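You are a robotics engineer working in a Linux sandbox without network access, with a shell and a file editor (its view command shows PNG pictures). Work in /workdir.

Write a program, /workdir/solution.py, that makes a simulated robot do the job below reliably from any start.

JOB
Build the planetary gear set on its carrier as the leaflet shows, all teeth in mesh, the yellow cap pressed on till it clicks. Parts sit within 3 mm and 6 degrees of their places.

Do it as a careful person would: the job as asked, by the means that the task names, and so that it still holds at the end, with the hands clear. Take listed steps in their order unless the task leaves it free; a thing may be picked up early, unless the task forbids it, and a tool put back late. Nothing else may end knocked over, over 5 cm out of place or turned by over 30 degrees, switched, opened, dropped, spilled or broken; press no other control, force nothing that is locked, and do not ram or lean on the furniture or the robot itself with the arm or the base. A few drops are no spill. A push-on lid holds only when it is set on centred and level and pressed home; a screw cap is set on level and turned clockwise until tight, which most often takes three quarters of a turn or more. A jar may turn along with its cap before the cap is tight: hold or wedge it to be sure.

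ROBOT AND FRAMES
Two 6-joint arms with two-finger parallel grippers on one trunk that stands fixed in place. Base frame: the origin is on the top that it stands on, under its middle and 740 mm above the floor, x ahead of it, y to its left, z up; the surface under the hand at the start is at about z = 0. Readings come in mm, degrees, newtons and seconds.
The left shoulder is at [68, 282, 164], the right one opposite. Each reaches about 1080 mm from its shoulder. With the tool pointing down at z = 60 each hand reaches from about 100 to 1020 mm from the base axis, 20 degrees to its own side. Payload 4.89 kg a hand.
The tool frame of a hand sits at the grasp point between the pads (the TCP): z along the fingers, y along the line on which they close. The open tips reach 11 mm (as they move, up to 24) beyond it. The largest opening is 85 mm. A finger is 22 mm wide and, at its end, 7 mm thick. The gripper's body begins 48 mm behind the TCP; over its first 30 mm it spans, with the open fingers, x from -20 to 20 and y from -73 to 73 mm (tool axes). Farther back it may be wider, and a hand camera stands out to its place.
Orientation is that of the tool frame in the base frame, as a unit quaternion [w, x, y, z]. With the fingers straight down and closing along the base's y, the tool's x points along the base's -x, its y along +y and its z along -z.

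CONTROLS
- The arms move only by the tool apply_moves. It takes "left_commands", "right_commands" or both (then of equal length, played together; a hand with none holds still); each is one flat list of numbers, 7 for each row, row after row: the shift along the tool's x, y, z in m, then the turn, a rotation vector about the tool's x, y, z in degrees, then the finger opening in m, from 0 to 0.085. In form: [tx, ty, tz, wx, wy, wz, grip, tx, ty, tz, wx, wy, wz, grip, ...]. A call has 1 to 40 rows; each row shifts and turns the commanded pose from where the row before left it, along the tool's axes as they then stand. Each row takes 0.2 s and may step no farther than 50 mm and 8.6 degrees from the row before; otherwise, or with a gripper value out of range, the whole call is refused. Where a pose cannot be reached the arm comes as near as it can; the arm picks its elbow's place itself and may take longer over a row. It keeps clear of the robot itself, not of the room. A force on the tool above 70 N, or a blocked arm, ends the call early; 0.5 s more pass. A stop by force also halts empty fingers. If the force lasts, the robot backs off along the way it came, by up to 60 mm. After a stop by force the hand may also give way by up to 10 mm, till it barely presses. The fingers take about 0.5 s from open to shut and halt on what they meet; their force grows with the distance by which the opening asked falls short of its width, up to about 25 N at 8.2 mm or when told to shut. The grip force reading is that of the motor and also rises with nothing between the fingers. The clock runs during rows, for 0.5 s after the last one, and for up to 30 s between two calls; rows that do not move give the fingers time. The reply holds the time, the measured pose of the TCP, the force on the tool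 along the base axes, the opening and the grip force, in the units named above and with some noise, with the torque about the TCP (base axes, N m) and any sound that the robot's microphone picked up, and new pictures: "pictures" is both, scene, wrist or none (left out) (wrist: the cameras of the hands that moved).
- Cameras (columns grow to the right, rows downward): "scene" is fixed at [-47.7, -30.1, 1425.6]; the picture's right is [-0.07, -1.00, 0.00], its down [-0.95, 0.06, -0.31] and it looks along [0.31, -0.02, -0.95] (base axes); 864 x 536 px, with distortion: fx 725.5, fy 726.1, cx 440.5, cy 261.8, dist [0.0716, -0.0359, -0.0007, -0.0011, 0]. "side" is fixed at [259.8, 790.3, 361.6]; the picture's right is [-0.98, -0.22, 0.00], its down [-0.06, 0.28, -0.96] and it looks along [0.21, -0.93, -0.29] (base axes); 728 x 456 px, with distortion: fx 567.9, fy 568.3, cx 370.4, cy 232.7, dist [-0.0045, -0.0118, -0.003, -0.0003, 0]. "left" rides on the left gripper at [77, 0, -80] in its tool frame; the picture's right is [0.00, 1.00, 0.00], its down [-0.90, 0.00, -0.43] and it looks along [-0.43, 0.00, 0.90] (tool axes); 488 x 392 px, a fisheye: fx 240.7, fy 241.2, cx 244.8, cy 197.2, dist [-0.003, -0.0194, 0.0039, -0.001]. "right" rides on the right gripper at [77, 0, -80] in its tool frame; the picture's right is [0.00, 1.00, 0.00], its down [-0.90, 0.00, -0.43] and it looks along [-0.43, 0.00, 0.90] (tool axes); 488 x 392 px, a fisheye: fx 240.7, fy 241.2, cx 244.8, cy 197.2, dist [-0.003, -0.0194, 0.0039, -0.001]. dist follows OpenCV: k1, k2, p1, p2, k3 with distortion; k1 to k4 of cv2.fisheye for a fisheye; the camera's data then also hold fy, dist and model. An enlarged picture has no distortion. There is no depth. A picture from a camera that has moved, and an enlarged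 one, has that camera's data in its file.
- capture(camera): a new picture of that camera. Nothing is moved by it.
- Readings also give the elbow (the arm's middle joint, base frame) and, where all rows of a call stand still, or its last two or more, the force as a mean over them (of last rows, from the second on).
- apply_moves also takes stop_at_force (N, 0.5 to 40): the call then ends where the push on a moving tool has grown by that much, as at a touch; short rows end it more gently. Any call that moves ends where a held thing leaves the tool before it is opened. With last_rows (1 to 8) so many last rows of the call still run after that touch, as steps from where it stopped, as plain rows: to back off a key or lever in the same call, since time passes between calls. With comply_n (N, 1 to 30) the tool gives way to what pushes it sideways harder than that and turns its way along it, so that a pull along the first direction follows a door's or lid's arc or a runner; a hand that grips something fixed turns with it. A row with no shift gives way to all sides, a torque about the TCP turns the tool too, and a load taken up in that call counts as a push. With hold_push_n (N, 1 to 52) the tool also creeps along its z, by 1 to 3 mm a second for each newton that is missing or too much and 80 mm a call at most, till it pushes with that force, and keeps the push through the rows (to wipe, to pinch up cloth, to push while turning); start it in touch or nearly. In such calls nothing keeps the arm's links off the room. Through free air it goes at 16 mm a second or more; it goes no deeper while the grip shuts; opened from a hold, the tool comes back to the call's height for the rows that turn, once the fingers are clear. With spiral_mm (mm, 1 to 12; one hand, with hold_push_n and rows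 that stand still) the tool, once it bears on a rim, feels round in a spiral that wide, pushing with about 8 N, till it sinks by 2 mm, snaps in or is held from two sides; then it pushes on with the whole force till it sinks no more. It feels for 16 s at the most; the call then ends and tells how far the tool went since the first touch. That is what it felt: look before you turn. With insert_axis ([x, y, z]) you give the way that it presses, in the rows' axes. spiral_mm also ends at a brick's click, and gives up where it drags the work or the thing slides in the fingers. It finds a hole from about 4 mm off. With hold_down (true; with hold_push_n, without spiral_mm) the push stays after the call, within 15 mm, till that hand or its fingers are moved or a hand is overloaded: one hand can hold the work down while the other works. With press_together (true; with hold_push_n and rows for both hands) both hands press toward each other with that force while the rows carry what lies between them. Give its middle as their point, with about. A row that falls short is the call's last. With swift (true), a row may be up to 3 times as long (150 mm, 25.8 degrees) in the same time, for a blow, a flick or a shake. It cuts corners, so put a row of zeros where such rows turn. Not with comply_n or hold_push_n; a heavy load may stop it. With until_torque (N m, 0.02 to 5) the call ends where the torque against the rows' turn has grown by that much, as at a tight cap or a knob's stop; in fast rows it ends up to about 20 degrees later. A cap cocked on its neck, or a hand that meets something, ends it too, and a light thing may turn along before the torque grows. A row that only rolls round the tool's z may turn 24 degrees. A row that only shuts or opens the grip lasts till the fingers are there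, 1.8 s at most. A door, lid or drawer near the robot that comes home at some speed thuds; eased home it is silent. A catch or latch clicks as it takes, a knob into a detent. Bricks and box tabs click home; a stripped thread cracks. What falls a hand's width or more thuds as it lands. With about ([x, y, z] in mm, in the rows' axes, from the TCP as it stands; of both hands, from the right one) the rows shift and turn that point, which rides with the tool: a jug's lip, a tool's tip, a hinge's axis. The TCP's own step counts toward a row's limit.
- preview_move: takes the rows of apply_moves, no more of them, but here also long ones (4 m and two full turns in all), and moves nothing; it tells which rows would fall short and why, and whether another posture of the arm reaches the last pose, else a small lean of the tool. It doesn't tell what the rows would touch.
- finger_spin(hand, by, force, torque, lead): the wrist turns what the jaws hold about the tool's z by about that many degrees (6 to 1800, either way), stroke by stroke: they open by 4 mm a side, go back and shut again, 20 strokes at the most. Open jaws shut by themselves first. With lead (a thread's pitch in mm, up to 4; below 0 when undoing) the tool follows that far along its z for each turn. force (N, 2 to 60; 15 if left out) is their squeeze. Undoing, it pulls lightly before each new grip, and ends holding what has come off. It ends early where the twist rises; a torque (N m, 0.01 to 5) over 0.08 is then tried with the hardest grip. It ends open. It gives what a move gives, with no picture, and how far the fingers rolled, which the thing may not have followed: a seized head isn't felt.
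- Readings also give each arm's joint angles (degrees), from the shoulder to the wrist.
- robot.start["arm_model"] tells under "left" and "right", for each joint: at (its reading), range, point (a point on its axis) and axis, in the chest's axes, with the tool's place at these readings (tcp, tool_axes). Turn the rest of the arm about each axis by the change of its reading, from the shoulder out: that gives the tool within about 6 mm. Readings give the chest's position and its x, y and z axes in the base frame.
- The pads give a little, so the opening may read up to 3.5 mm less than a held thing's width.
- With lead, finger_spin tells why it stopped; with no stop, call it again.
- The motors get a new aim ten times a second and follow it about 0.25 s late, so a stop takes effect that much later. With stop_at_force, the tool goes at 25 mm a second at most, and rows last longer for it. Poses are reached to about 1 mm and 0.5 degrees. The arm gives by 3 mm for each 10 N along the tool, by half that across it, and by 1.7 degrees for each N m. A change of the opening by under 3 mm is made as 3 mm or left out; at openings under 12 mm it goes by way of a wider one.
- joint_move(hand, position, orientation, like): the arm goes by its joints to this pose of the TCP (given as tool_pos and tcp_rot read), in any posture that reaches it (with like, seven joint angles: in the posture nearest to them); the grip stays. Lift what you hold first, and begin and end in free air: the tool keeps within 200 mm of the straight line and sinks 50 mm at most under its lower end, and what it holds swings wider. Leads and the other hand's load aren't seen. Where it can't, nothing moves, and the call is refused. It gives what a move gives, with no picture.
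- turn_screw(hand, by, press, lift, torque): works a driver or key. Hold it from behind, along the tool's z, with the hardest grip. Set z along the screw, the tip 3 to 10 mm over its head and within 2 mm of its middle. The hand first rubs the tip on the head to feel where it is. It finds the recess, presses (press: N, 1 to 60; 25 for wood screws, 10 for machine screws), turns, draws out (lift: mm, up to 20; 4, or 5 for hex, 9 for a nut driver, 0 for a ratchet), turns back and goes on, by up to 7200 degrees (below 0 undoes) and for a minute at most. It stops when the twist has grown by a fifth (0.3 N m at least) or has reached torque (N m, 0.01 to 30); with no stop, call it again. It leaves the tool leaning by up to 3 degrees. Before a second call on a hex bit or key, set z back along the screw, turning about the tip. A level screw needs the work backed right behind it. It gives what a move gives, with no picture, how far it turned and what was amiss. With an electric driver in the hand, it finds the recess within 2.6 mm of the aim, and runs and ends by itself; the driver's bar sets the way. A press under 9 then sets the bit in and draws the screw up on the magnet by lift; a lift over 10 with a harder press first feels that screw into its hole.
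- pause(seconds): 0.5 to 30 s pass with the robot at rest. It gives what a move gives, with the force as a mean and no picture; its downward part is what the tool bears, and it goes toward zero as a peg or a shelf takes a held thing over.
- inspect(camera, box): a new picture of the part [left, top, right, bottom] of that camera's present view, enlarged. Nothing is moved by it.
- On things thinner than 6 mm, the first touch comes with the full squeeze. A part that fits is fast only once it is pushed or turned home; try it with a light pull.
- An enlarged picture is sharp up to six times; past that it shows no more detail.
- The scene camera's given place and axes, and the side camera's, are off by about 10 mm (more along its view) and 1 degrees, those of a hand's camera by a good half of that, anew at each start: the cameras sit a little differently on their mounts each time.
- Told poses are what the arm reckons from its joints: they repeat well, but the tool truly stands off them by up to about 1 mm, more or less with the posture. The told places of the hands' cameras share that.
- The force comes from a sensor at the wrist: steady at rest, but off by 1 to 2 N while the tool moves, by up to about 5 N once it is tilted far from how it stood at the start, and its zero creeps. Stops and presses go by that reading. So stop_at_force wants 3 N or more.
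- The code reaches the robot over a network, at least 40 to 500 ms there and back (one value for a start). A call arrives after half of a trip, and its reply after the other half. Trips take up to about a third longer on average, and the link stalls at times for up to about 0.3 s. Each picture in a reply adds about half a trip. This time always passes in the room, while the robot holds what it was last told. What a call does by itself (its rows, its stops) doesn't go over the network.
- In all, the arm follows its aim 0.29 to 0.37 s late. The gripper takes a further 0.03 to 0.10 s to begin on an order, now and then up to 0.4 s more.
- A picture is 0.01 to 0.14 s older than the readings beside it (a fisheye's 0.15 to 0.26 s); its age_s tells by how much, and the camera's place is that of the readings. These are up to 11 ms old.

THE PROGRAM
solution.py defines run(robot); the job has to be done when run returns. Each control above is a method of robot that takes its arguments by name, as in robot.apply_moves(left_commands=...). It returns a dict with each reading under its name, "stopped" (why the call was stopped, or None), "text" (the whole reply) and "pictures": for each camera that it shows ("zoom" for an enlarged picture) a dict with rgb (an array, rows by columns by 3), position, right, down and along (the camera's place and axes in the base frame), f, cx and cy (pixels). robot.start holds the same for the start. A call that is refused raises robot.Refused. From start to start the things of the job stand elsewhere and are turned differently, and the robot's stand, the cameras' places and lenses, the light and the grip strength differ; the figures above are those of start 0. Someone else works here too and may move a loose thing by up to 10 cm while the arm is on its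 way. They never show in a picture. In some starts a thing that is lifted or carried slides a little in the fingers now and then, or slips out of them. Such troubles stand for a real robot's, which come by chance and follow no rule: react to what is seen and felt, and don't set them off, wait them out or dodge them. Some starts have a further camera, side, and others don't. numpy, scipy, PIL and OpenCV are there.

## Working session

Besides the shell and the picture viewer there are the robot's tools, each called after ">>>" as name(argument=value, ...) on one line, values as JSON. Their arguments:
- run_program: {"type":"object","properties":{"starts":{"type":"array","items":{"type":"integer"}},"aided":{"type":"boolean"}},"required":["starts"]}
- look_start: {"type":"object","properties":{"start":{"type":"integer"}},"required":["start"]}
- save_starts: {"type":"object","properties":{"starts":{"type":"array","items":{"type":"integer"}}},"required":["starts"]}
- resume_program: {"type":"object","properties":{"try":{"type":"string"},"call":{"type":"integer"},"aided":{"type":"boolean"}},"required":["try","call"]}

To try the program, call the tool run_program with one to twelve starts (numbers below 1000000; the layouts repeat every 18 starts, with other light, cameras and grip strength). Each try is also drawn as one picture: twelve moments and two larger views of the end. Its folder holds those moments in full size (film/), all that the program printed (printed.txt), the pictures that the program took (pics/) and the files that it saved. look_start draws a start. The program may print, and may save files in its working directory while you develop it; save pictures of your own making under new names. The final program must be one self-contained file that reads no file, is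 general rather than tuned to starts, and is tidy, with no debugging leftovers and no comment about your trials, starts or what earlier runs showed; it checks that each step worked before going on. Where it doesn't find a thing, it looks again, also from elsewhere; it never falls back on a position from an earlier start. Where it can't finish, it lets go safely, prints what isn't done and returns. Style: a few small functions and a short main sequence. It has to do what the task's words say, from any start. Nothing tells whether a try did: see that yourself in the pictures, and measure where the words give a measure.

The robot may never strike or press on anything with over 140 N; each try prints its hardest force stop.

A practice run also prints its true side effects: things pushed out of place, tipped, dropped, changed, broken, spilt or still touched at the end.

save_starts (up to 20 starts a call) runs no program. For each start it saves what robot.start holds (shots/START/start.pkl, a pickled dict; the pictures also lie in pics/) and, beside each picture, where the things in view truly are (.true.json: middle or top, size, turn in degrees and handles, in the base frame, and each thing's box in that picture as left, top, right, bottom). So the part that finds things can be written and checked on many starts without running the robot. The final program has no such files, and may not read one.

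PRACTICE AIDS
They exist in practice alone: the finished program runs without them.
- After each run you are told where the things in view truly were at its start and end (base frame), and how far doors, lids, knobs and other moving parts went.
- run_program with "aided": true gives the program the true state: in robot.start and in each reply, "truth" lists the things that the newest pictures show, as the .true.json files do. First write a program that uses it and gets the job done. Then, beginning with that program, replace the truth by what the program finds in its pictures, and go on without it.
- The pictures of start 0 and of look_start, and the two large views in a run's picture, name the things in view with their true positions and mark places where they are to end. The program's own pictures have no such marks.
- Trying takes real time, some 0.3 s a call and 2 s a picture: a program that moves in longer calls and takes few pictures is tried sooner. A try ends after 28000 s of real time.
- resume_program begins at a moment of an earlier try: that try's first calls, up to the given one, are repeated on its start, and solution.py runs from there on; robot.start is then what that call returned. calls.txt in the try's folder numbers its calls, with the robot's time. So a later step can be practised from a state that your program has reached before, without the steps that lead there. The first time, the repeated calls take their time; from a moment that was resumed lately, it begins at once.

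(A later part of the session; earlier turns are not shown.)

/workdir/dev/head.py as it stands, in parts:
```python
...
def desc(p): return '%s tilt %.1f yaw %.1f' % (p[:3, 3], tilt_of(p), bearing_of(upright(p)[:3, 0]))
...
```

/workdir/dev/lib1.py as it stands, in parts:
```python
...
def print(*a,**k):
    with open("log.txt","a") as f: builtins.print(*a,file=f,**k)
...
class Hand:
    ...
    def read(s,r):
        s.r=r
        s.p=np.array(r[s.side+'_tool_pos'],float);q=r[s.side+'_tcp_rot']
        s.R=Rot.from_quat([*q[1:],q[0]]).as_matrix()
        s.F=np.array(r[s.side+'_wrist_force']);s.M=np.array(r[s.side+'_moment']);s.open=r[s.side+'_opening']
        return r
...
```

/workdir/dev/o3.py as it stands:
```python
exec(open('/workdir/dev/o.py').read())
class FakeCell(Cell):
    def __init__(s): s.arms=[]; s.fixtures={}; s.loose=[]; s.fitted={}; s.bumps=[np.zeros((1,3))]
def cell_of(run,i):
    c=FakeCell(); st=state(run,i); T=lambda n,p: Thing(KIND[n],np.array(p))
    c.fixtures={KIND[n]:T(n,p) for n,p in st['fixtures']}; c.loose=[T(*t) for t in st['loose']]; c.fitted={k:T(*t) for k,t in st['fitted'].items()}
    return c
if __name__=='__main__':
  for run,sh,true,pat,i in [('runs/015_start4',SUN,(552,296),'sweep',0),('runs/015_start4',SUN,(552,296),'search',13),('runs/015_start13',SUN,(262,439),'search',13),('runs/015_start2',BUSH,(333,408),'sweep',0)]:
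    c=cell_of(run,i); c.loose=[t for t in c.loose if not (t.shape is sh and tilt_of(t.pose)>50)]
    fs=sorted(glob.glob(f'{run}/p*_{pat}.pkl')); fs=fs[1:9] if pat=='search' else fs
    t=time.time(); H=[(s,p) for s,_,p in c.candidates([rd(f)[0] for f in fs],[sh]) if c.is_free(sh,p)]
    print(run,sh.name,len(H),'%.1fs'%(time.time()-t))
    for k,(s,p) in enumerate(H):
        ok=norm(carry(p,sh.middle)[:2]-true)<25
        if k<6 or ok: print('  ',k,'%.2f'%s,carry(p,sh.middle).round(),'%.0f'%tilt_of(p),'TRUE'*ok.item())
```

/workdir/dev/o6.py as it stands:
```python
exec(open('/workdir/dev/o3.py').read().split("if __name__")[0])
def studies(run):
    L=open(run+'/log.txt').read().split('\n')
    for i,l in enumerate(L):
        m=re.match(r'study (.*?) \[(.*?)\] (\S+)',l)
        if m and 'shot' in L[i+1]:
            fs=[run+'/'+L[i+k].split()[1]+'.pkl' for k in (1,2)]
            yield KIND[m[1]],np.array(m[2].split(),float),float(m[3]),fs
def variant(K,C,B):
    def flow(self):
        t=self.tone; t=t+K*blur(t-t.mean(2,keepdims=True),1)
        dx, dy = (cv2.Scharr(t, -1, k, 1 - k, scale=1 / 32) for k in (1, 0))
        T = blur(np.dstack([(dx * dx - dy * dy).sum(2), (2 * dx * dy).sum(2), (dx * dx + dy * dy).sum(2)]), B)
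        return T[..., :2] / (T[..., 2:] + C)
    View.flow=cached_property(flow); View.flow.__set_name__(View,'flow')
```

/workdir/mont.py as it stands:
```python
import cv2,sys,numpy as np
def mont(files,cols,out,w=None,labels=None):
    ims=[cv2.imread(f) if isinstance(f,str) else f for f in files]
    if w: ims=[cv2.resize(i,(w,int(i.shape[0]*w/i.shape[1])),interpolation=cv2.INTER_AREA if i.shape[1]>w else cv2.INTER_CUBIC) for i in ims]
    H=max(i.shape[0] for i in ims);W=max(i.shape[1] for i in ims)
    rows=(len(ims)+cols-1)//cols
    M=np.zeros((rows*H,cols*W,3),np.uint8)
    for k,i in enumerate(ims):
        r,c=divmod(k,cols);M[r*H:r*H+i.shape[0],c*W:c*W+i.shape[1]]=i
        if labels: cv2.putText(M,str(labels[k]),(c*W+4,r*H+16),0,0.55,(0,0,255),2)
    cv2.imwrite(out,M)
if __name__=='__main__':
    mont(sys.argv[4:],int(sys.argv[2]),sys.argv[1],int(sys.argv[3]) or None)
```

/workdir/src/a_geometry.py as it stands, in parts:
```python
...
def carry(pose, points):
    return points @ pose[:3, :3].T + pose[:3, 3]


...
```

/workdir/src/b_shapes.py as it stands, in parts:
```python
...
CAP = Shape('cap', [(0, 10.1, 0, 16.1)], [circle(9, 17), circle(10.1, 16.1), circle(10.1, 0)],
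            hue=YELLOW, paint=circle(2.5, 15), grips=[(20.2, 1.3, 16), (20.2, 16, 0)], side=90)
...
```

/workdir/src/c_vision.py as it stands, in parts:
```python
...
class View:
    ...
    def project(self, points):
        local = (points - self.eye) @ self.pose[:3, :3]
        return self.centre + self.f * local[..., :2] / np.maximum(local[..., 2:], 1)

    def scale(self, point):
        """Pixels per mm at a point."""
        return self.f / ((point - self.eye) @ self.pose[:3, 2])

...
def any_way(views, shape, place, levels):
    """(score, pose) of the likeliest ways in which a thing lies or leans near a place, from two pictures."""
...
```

```bash
cd /workdir && for r in 017_start2 017_start4 017_start15 016_start2 016_start4 016_start15 016_start16; do echo == $r; grep -n '^study' -A1 runs/$r/log.txt | grep -v '^--' | sed 's/  */ /g' | cut -c1-200 | paste - - | head -24; done
```

```text
== 017_start2
77:study bush [333.44 407.32 12. ] 0.00 	78- shot p017_study [('flanged bush', [333.0, 408.0, 9.0], 99)]
101:study bush [333.37 408.07 12. ] 0.00 	102- shot p027_study [('flanged bush', [333.0, 408.0, 9.0], 99)]
125:study bush [332.91 408.41 12. ] 0.00 	126- shot p037_study [('flanged bush', [333.0, 408.0, 9.0], 99)]
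131:study bush [157.17 306.46 12. ] 0.00 	132- shot p039_study [('flanged bush', [333.0, 408.0, 9.0], 99)]
== 017_start4
78:study sun gear [ 380.9 -388.42 12. ] 0.08 [ 366.76 -386.28 5.25] tilt 52.8 yaw -56.8	79- shot p017_study [('sun gear', [552.0, 296.0, 18.0], 109)]
84:study sun gear [526.21 305.26 12. ] 0.40 [517.18 294.15 29.26] tilt 109.1 yaw 16.5	85- shot p019_study [('sun gear', [552.0, 296.0, 18.0], 109)]
90:study sun gear [ 387.82 -305.49 12. ] 0.09 [ 383.6 -296.25 28.16] tilt 7.8 yaw 2.3	91- shot p021_study [('sun gear', [552.0, 296.0, 18.0], 109)]
95:study sun gear [ 457.8 -354.32 12. ] 0.14 [ 465.29 -324.54 12.63] tilt 72.5 yaw -94.6	96- shot p023_study [('sun gear', [552.0, 296.0, 18.0], 109)]
101:study sun gear [ 81.98 195.25 12. ] 0.01 [101.11 208.51 111.04] tilt 155.6 yaw 125.3	102- shot p025_study [('sun gear', [552.0, 296.0, 18.0], 109)]
615:study sun gear [535.85 297.55 12. ] 0.13 [517.77 295.74 32.9 ] tilt 110.2 yaw 4.2	616- shot p099_study [('sun gear', [552.0, 296.0, 18.0], 109)]
620:study sun gear [595.35 130.56 12. ] 0.00 	621- shot p101_study [('sun gear', [552.0, 296.0, 18.0], 109)]
625:study sun gear [593.43 91.21 12. ] 0.00 	626- shot p103_study [('sun gear', [552.0, 296.0, 18.0], 109)]
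630:study sun gear [479.23 247.65 12. ] 0.03 [435.65 240.34 76.28] tilt 113.8 yaw 57.6	631- shot p105_study [('sun gear', [552.0, 296.0, 18.0], 109)]
635:study sun gear [598.23 160.31 12. ] 0.00 	636- shot p107_study [('sun gear', [552.0, 296.0, 18.0], 109)]
658:study sun gear [ 377.62 -388.34 12. ] 0.07 [ 377.26 -377.01 59.12] tilt 11.5 yaw 154.5	659- shot p117_study [('sun gear', [552.0, 296.0, 18.0], 109)]
664:study sun gear [441.66 11.57 35.5 ] 0.00 	665- shot p119_study [('sun gear', [552.0, 296.0, 18.0], 109)]
669:study sun gear [525.93 304.45 12. ] 0.38 [517.13 294.31 29.13] tilt 109.1 yaw 16.8	670- shot p121_study [('sun gear', [552.0, 296.0, 18.0], 109)]
675:study sun gear [404.4 -8.39 83.5 ] 0.00 	676- shot p123_study [('sun gear', [552.0, 296.0, 18.0], 109)]
681:study sun gear [565.75 694.91 12. ] 0.00 	682- shot p125_study [('sun gear', [552.0, 296.0, 18.0], 109)]
691:study sun gear [550.53 297.31 12. ] 0.43 [517.3 293.87 29.14] tilt 109.2 yaw 16.5	692- shot p128_study [('sun gear', [552.0, 296.0, 18.0], 109)]
696:study sun gear [595.7 132.39 12. ] 0.00 	697- shot p130_study [('sun gear', [552.0, 296.0, 18.0], 109)]
701:study sun gear [594.74 94. 12. ] 0.00 	702- shot p132_study [('sun gear', [552.0, 296.0, 18.0], 109)]
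706:study sun gear [478.6 247.57 12. ] 0.04 [456.15 286.95 22.04] tilt 7.0 yaw -150.5	707- shot p134_study [('sun gear', [552.0, 296.0, 18.0], 109)]
711:study sun gear [453.64 365.64 12. ] 0.11 [449.76 389.94 38.63] tilt 91.8 yaw -92.7	712- shot p136_study [('sun gear', [552.0, 296.0, 18.0], 109)]
734:study sun gear [ 388.95 -305.56 12. ] 0.09 [ 384.3 -296.46 29.72] tilt 6.9 yaw 2.2	735- shot p146_study [('sun gear', [552.0, 296.0, 18.0], 109)]
739:study sun gear [ 457.74 -354.15 12. ] 0.13 [ 467.19 -324.98 12.83] tilt 71.9 yaw -98.0	740- shot p148_study [('sun gear', [552.0, 296.0, 18.0], 109)]
744:study sun gear [349.64 -18.38 94.5 ] 0.00 	745- shot p150_study [('sun gear', [552.0, 296.0, 18.0], 109)]
750:study sun gear [399.64 138.49 12. ] 0.11 [395.65 91.62 50.31] tilt 123.3 yaw 80.9	751- shot p152_study [('sun gear', [552.0, 296.0, 18.0], 109)]
== 017_start15
280:study bush [486.66 370.07 12. ] 0.78 [476.46 370.38 10.53] tilt 98.3 yaw -0.1	281- shot p046_study [('flanged bush', [489.0, 371.0, 9.0], 99)]
353:study ring gear [ 267.25 -409.28 8.5 ] 0.74 [ 267.66 -408.96 -1.27] tilt 0.8 yaw -152.5	354- shot p059_study 
382:study ring gear [ 279.35 -394.1 8.5 ] 0.73 [ 279.34 -394.56 -0.81] tilt 0.3 yaw 2.4	383- shot p064_study 
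736:study cap [366.31 396.25 8.5 ] 0.98 [366.58 396.63 15.71] tilt 179.3 yaw -84.8	737- shot p121_study 
778:study cap [227.43 57.9 8.5 ] 0.84 [228.66 65.77 9.65] tilt 89.1 yaw -90.3	779- shot p128_study 
791:study cap [227.91 57.87 8.5 ] 0.84 [228.73 66.07 9.99] tilt 88.7 yaw -90.5	792- shot p132_study 
804:study cap [228.21 58.3 8.5 ] 0.84 [228.75 65.95 9.7 ] tilt 88.5 yaw -90.5	805- shot p136_study 
817:study cap [228.29 57.77 8.5 ] 0.84 [228.63 65.86 9.76] tilt 88.8 yaw -90.4	818- shot p140_study 
830:study cap [227.63 57.74 8.5 ] 0.84 [228.72 65.86 9.56] tilt 89.0 yaw -90.7	831- shot p144_study 
843:study cap [228.24 57.62 8.5 ] 0.83 [228.79 66.28 10.7 ] tilt 88.6 yaw -90.5	844- shot p148_study 
856:study cap [227.64 57.96 8.5 ] 0.84 [228.55 65.91 9.57] tilt 88.7 yaw -90.6	857- shot p152_study 
869:study cap [227.21 57.9 8.5 ] 0.84 [228.79 66.21 10.1 ] tilt 88.5 yaw -90.6	870- shot p156_study 
== 016_start2
77:study planet gear [332.57 398.89 12. ] 0.09 [328.75 410.63 31.35] tilt 128.0 yaw 162.0	78- shot p017_study [('flanged bush', [333.0, 408.0, 9.0], 99)]
83:study planet gear [ 377.13 -388.6 12. ] 0.11 [ 374.34 -392.44 7.76] tilt 20.7 yaw 166.7	84- shot p019_study [('flanged bush', [333.0, 408.0, 9.0], 99)]
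88:study planet gear [ 458.07 -353.97 12. ] 0.12 [ 464.84 -338.98 51.38] tilt 98.3 yaw -160.9	89- shot p021_study [('flanged bush', [333.0, 408.0, 9.0], 99)]
93:study planet gear [ 389.83 -302.69 12. ] 0.07 [ 365.12 -302.18 48.76] tilt 73.4 yaw -39.1	94- shot p023_study [('flanged bush', [333.0, 408.0, 9.0], 99)]
118:study planet gear [332.77 399.13 12. ] 0.16 [310.45 410.35 26.27] tilt 83.8 yaw -14.2	119- shot p033_study [('flanged bush', [333.0, 408.0, 9.0], 99)]
123:study planet gear [609.78 274.76 12. ] 0.11 [637.73 256.57 33.44] tilt 106.9 yaw 162.9	124- shot p035_study [('flanged bush', [333.0, 408.0, 9.0], 99)]
129:study planet gear [ 378.81 -389.04 12. ] 0.10 [ 374.24 -392.63 7.58] tilt 20.0 yaw 167.1	130- shot p037_study [('flanged bush', [333.0, 408.0, 9.0], 99)]
== 016_start4
78:study sun gear [ 379.88 -387.58 12. ] 0.11 [ 394.14 -356.59 24.94] tilt 106.8 yaw -106.1	79- shot p017_study [('sun gear', [552.0, 296.0, 18.0], 109)]
84:study sun gear [526.14 304.87 12. ] 0.09 [524.24 316.95 26.33] tilt 71.5 yaw -61.2	85- shot p019_study [('sun gear', [552.0, 296.0, 18.0], 109)]
89:study sun gear [545.57 286.41 12. ] 0.09 [518.38 280.21 2.44] tilt 35.8 yaw 66.4	90- shot p021_study [('sun gear', [552.0, 296.0, 18.0], 109)]
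95:study sun gear [ 389.37 -304.02 12. ] 0.11 [ 355.6 -312.56 15.49] tilt 70.7 yaw 11.5	96- shot p023_study [('sun gear', [552.0, 296.0, 18.0], 109)]
100:study sun gear [ 456.11 -354.78 12. ] 0.14 [ 422.31 -357.44 22.37] tilt 82.5 yaw 2.7	101- shot p025_study [('sun gear', [552.0, 296.0, 18.0], 109)]
124:study sun gear [ 378.49 -387.29 12. ] 0.12 [ 393.55 -356.54 25.13] tilt 105.7 yaw -118.4	125- shot p035_study [('sun gear', [552.0, 296.0, 18.0], 109)]
130:study sun gear [525.89 304.42 12. ] 0.11 [518.27 280.66 3. ] tilt 36.0 yaw 59.7	131- shot p037_study [('sun gear', [552.0, 296.0, 18.0], 109)]
135:study sun gear [547.26 289.85 12. ] 0.08 [545.93 302.75 11.18] tilt 46.9 yaw -157.4	136- shot p039_study [('sun gear', [552.0, 296.0, 18.0], 109)]
141:study sun gear [ 434.83 -163.86 12. ] 0.07 [ 459.07 -137.78 21.27] tilt 44.9 yaw -103.4	142- shot p041_study [('sun gear', [552.0, 296.0, 18.0], 109)]
147:study sun gear [ 81.58 197.17 12. ] 0.00 [113.38 165.99 60. ] tilt 96.0 yaw 129.8	148- shot p043_study [('sun gear', [552.0, 296.0, 18.0], 109)]
171:study sun gear [527.29 280. 12. ] 0.10 [523.51 315.57 26.79] tilt 85.2 yaw -58.0	172- shot p053_study [('sun gear', [552.0, 296.0, 18.0], 109)]
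179:study sun gear [335.05 50.38 12. ] 0.21 [321.25 67.09 15.65] tilt 80.0 yaw -50.6	180- shot p055_study [('sun gear', [552.0, 296.0, 18.0], 109)]
185:study sun gear [ 379.71 -310.58 12. ] 0.07 [ 402.78 -296.98 55.68] tilt 119.1 yaw -131.0	186- shot p057_study [('sun gear', [552.0, 296.0, 18.0], 109)]
191:study sun gear [182.63 694.14 12. ] 0.02 [154.21 704.37 50.77] tilt 33.7 yaw -37.5	192- shot p059_study [('sun gear', [552.0, 296.0, 18.0], 109)]
== 016_start15
280:study bush [486.88 370.55 12. ] 0.61 [476.36 370.72 11.16] tilt 98.2 yaw -0.3	281- shot p046_study [('flanged bush', [489.0, 371.0, 9.0], 99)]
291:study bush [486.56 370.91 12. ] 0.60 [476.25 370.77 11.19] tilt 98.5 yaw -0.2	292- shot p049_study [('flanged bush', [489.0, 371.0, 9.0], 99)]
302:study bush [486.66 370.76 12. ] 0.62 [476.25 370.83 11.31] tilt 98.1 yaw -0.2	303- shot p052_study [('flanged bush', [489.0, 371.0, 9.0], 99)]
313:study bush [486.32 371.14 12. ] 0.62 [476.43 370.87 11.05] tilt 98.2 yaw -0.1	314- shot p055_study [('flanged bush', [489.0, 371.0, 9.0], 99)]
324:study bush [486.22 370.87 12. ] 0.60 [476.09 370.96 11.58] tilt 98.4 yaw -0.3	325- shot p058_study [('flanged bush', [489.0, 371.0, 9.0], 99)]
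335:study bush [486.47 370.42 12. ] 0.60 [476.18 370.82 11.4 ] tilt 98.3 yaw -0.2	336- shot p061_study [('flanged bush', [489.0, 371.0, 9.0], 99)]
346:study bush [486.79 370.56 12. ] 0.60 [476.24 370.72 11.59] tilt 98.0 yaw -0.2	347- shot p064_study [('flanged bush', [489.0, 371.0, 9.0], 99)]
357:study bush [486.33 370.11 12. ] 0.60 [476.28 370.85 11.56] tilt 98.2 yaw -0.1	358- shot p067_study [('flanged bush', [489.0, 371.0, 9.0], 99)]
368:study bush [487.02 370.45 12. ] 0.59 [476.17 370.63 11.06] tilt 98.4 yaw -0.1	369- shot p070_study [('flanged bush', [489.0, 371.0, 9.0], 99)]
379:study bush [487.28 370.98 12. ] 0.60 [476.15 370.92 12.18] tilt 98.0 yaw -0.2	380- shot p073_study [('flanged bush', [489.0, 371.0, 9.0], 99)]
== 016_start16
325:study ring gear [ 242.7 -363.22 8.5 ] 0.69 [ 243.17 -363.21 -0.51] tilt 0.3 yaw 1.5	326- shot p052_study [('ball bearing', [250.0, 264.0, 12.0], 25)]
582:study bearing [250.16 263.67 5. ] 0.87 [252.69 264.92 7.16] tilt 25.0 yaw -167.3	583- shot p091_study [('ball bearing', [250.0, 264.0, 12.0], 25)]
```

```bash
cd /workdir && python3 mont.py v/a.png 4 400 runs/017_start2/p017_study.jpg runs/017_start2/p018_study.jpg runs/017_start4/p019_study.jpg runs/017_start4/p020_study.jpg runs/017_start4/p099_study.jpg runs/017_start4/p100_study.jpg runs/017_start15/p121_study.jpg runs/017_start15/p122_study.jpg runs/017_start15/p128_study.jpg runs/017_start15/p129_study.jpg runs/017_start15/p046_study.jpg runs/017_start15/p047_study.jpg
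```

```text
(no output)
```

View /workdir/v/a.png

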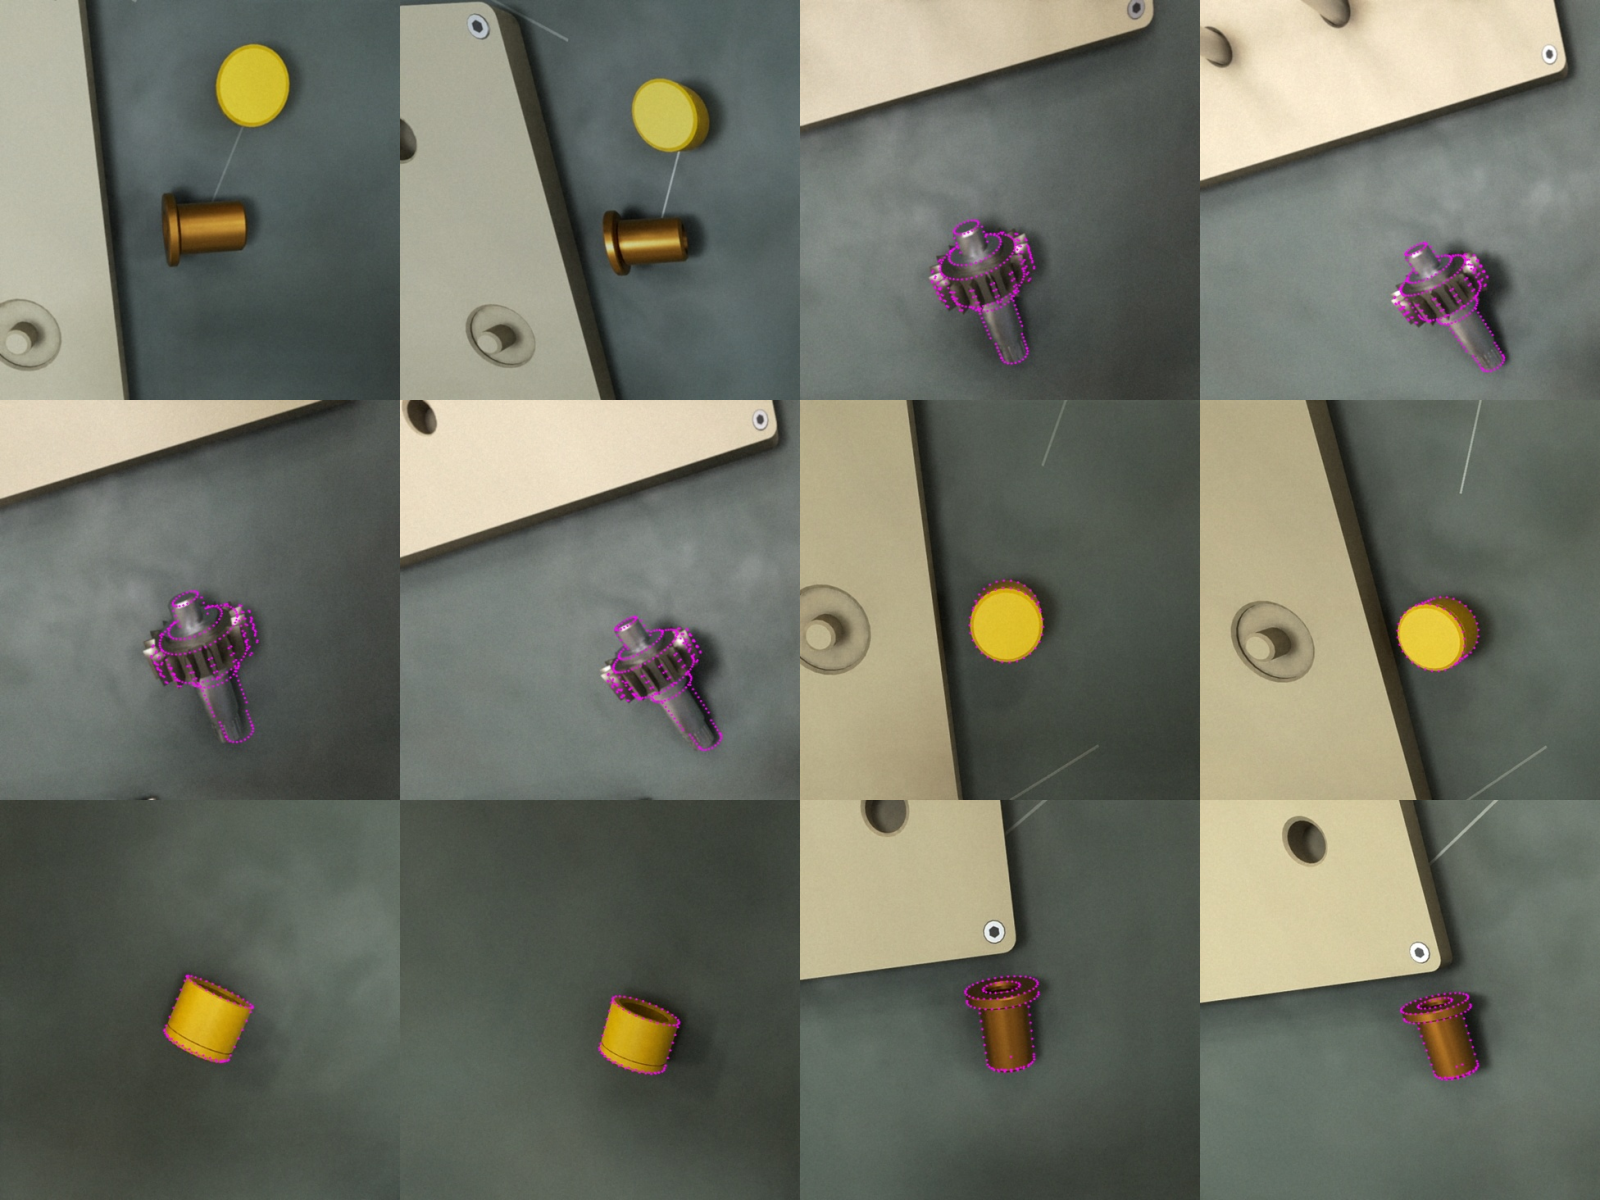

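```bash
cd /workdir && cat > dev/o7.py <<'E'
exec(open('/workdir/dev/o6.py').read())
for sh,place,s,fs in list(studies('runs/017_start2'))[:1]:
    V=[rd(f)[0] for f in fs]; t=time.time()
    R=any_way(V,sh,place,[0])
    print(time.time()-t)
    for s,p in R: print('%.2f'%s,desc(p),carry(p,sh.skin)[:,2].min())
E
python3 dev/o7.py; grep -n 'fixture\|^adopt\|mount' runs/017_start2/log.txt
```

```text
3.0154967308044434
0.42 [294.28 423.46  23.06] tilt 165.0 yaw -63.3 -2.343253476309691
0.44 [293.53 423.49  21.55] tilt 165.9 yaw -26.9 -3.8455800708143677
0.42 [293.8  422.94  22.99] tilt 166.6 yaw -36.7 -2.3955989247108143
0.55 [294.44 421.38  14.77] tilt 163.3 yaw 75.4 -10.617638220596481
0.71 [295.19 423.47  13.46] tilt 152.9 yaw -85.0 -11.380813113518952
0.45 [294.49 422.43  16.11] tilt 153.1 yaw -33.3 -8.767967783494914
0.58 [295.59 423.46  14.02] tilt 147.4 yaw -54.6 -10.2185349981461
0.37 [294.31 423.67  21.74] tilt 159.5 yaw -37.1 -3.554046534084925
0.40 [294.05 422.9   25.59] tilt 165.4 yaw -49.4 0.1981642130669634
0.39 [293.74 422.53  22.23] tilt 168.9 yaw 25.5 -3.097759510895603
11:fixture carrier 2.09 [381.5   -6.95  -0.  ] tilt 0.0 yaw 0.0 4
12:fixture board 1.00 [366.66 259.98  -0.  ] tilt 0.0 yaw 0.0 3
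13:fixture leaflet 0.91 [607.   136.88   0.  ] tilt 0.0 yaw 3.7 275
27:mount [ 0.81 -0.77 -9.41] [0.38 0.37 0.52] [385.28   0.66  -0.39] tilt 0.0 yaw -0.0
42:mount [ 1.47 -1.68  9.73] [0.07 0.4  0.03] [385.63  -0.2    0.54] tilt 0.0 yaw 0.2
43:fixture board [365.43 264.42  -0.09] tilt 0.2 yaw -0.1
44:fixture leaflet [600.01 130.61   0.  ] tilt 0.0 yaw 1.7
45:adopt bearing 0.97 [525.77  88.73  -0.  ] tilt 0.0 yaw 0.0
46:adopt cap 0.96 [295.84 422.58   0.  ] tilt 0.0 yaw 0.0
47:adopt carrier plate 0.94 [ 470.22 -189.54   10.  ] tilt 0.0 yaw 0.0
48:adopt bush 0.87 [463.96 234.25  12.  ] tilt 0.0 yaw 0.0
49:adopt bush 0.86 [239.72 -18.33   0.  ] tilt 0.0 yaw 0.0
50:adopt ring gear 0.86 [ 301.27 -434.99   -0.  ] tilt 0.0 yaw 5.0
51:adopt bush 0.83 [506.05 390.38   0.  ] tilt 0.0 yaw 0.0
52:adopt planet gear 0.58 [ 301.99 -231.53    0.  ] tilt 0.0 yaw 20.0
53:adopt planet gear 0.58 [ 208.04 -116.01    0.  ] tilt 0.0 yaw 0.0
54:adopt sun gear 0.57 [450.2  401.92  -0.  ] tilt 0.0 yaw 12.0
55:adopt planet gear 0.52 [506.72  -9.52   0.  ] tilt 0.0 yaw 16.0
57:adopt planet gear 0.42 [ 613.77 -239.88    0.  ] tilt 0.0 yaw 20.0
```

```bash
cd /workdir && sed -n 725,800p runs/017_start15/log.txt | grep -v '^   [lr] t' | cut -c1-160; cat > dev/o8.py <<'E'
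exec(open('/workdir/dev/o6.py').read())
ims=[]
for f in sorted(glob.glob('runs/017_start15/p1[123]*.pkl')):
    v,it=rd(f)
    if not it or it[0][0] is not CAP: continue
    p=it[0][1]; u=v.project(carry(p,CAP.middle)); r=int(18*v.scale(carry(p,CAP.middle)))
    im=cv2.getRectSubPix(v.rgb[:,:,::-1].copy(),(2*r,2*r),tuple(map(float,u))); im=cv2.resize(im,(320,320),interpolation=cv2.INTER_CUBIC)
    hs=cv2.cvtColor(im[150:170,150:170].astype(np.float32),cv2.COLOR_BGR2HSV).mean((0,1))
    cv2.putText(im,f[-14:-4]+' %s'%hs.round(1),(3,15),0,0.45,(255,255,255)); ims.append(im)
ims=ims[:15]; ims+=[ims[0]*0]*(-len(ims)%5)
cv2.imwrite('v/a.png',np.vstack([np.hstack(ims[k:k+5]) for k in range(0,len(ims),5)]))
E
python3 dev/o8.py
```

```text
STEP 16 call 571 time 1059.7 cpu 110
PLAN cap [366.69 396.59  -0.  ] tilt 0.0 yaw 0.0 | left [366.69 396.59  26.98] tilt 0.0 yaw -90.0 
seen 0.09 [366.46 396.54  -0.06] tilt 0.4 yaw 0.1
   shot p119_cap 
TROUBLE the cap is not where it was [366.69 396.59   8.5 ]
   shot p120_search 
hints [('0.97', array([366., 396.,   8.])), ('0.65', array([367., 396.,  12.]))]
study cap [366.31 396.25   8.5 ] 0.98 [366.58 396.63  15.71] tilt 179.3 yaw -84.8
   shot p121_study 
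   shot p122_study 
PLAN cap [366.58 396.63  15.71] tilt 179.3 yaw -84.8 | left [359.03 411.    27.4 ] tilt 32.6 yaw -62.5 staged
seen 0.69 [367.03 395.62  15.13] tilt 179.2 yaw -91.4
   shot p123_cap 
seen 0.68 [366.63 396.28  16.19] tilt 178.6 yaw -114.4
   shot p124_cap 
held 0.80 moved [-0.15 -0.21  0.01] turned [ 0.13 -1.13 -0.73]
   shot p125_held 
   preview right hand would fall short: row 1, 2 (row 1: the arm would meet the other arm; short by 444.0 mm and 68.0 degrees; no clear posture reaches the last
   preview left hand would fall short: row 1, 2 (row 1: the arm would meet the robot's body; short by 14.0 mm and 10.0 degrees; another posture of the arm reach
   preview left hand would fall short: row 2 (row 2: the arm would meet the robot's body; short by 67.0 mm and 1.0 degrees; no clear posture reaches the last po
   preview right hand would fall short: row 1, 2 (row 1: the arm would meet the other arm; short by 433.0 mm and 65.0 degrees; no clear posture reaches the last
   preview right hand would fall short: row 1, 2 (row 1: the arm would meet the other arm; short by 452.0 mm and 71.0 degrees; no clear posture reaches the last
   preview right hand would fall short: row 1, 2 (row 1: the arm would meet the other arm; short by 421.0 mm and 63.0 degrees; no clear posture reaches the last
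   preview left hand would fall short: row 1, 2 (row 1: the arm would meet the robot's body; short by 14.0 mm and 10.0 degrees; another posture of the arm reach
   preview right hand would fall short: row 1, 2 (row 1: the arm would meet the other arm; short by 444.0 mm and 68.0 degrees; no clear posture reaches the last
   preview left hand would fall short: row 2 (row 2: the arm would meet the robot's body; short by 67.0 mm and 1.0 degrees; no clear posture reaches the last po
   preview right hand would fall short: row 1, 2 (row 1: the arm would meet the other arm; short by 452.0 mm and 71.0 degrees; no clear posture reaches the last
PLAN cap [230.    49.74  10.1 ] tilt 90.0 yaw -160.0 | left [230.    70.61  30.75] tilt 18.0 yaw -90.0 staged
seen 0.00 [228.67  49.32   9.66] tilt 89.9 yaw -159.9
   shot p126_cap 
TROUBLE the cap is not where it was [230.    58.24  10.1 ]
   shot p127_search 
hints [('0.72', array([227.,  58.,   8.])), ('0.61', array([229.,  56.,  12.]))]
study cap [227.43  57.9    8.5 ] 0.84 [228.66  65.77   9.65] tilt 89.1 yaw -90.3
   shot p128_study 
   shot p129_study 
PLAN cap [228.66  65.77   9.65] tilt 89.1 yaw -90.3 | left [228.77  36.81  22.83] tilt 57.1 yaw -89.8 
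seen 0.26 [228.82  66.83   8.99] tilt 89.4 yaw -90.4
   shot p130_cap 
TROUBLE the cap is not where it was [228.7   57.28   9.79]
   shot p131_search 
hints [('0.74', array([228.,  58.,   8.])), ('0.61', array([229.,  57.,  12.]))]
study cap [227.91  57.87   8.5 ] 0.84 [228.73  66.07   9.99] tilt 88.7 yaw -90.5
   shot p132_study 
   shot p133_study 
PLAN cap [228.73  66.07   9.99] tilt 88.7 yaw -90.5 | left [228.65  37.19  23.36] tilt 56.7 yaw -90.2 
seen 0.44 [228.99  66.65   9.29] tilt 89.2 yaw -90.1
   shot p134_cap 
TROUBLE the cap is not where it was [228.71  57.57  10.18]
   shot p135_search 
```

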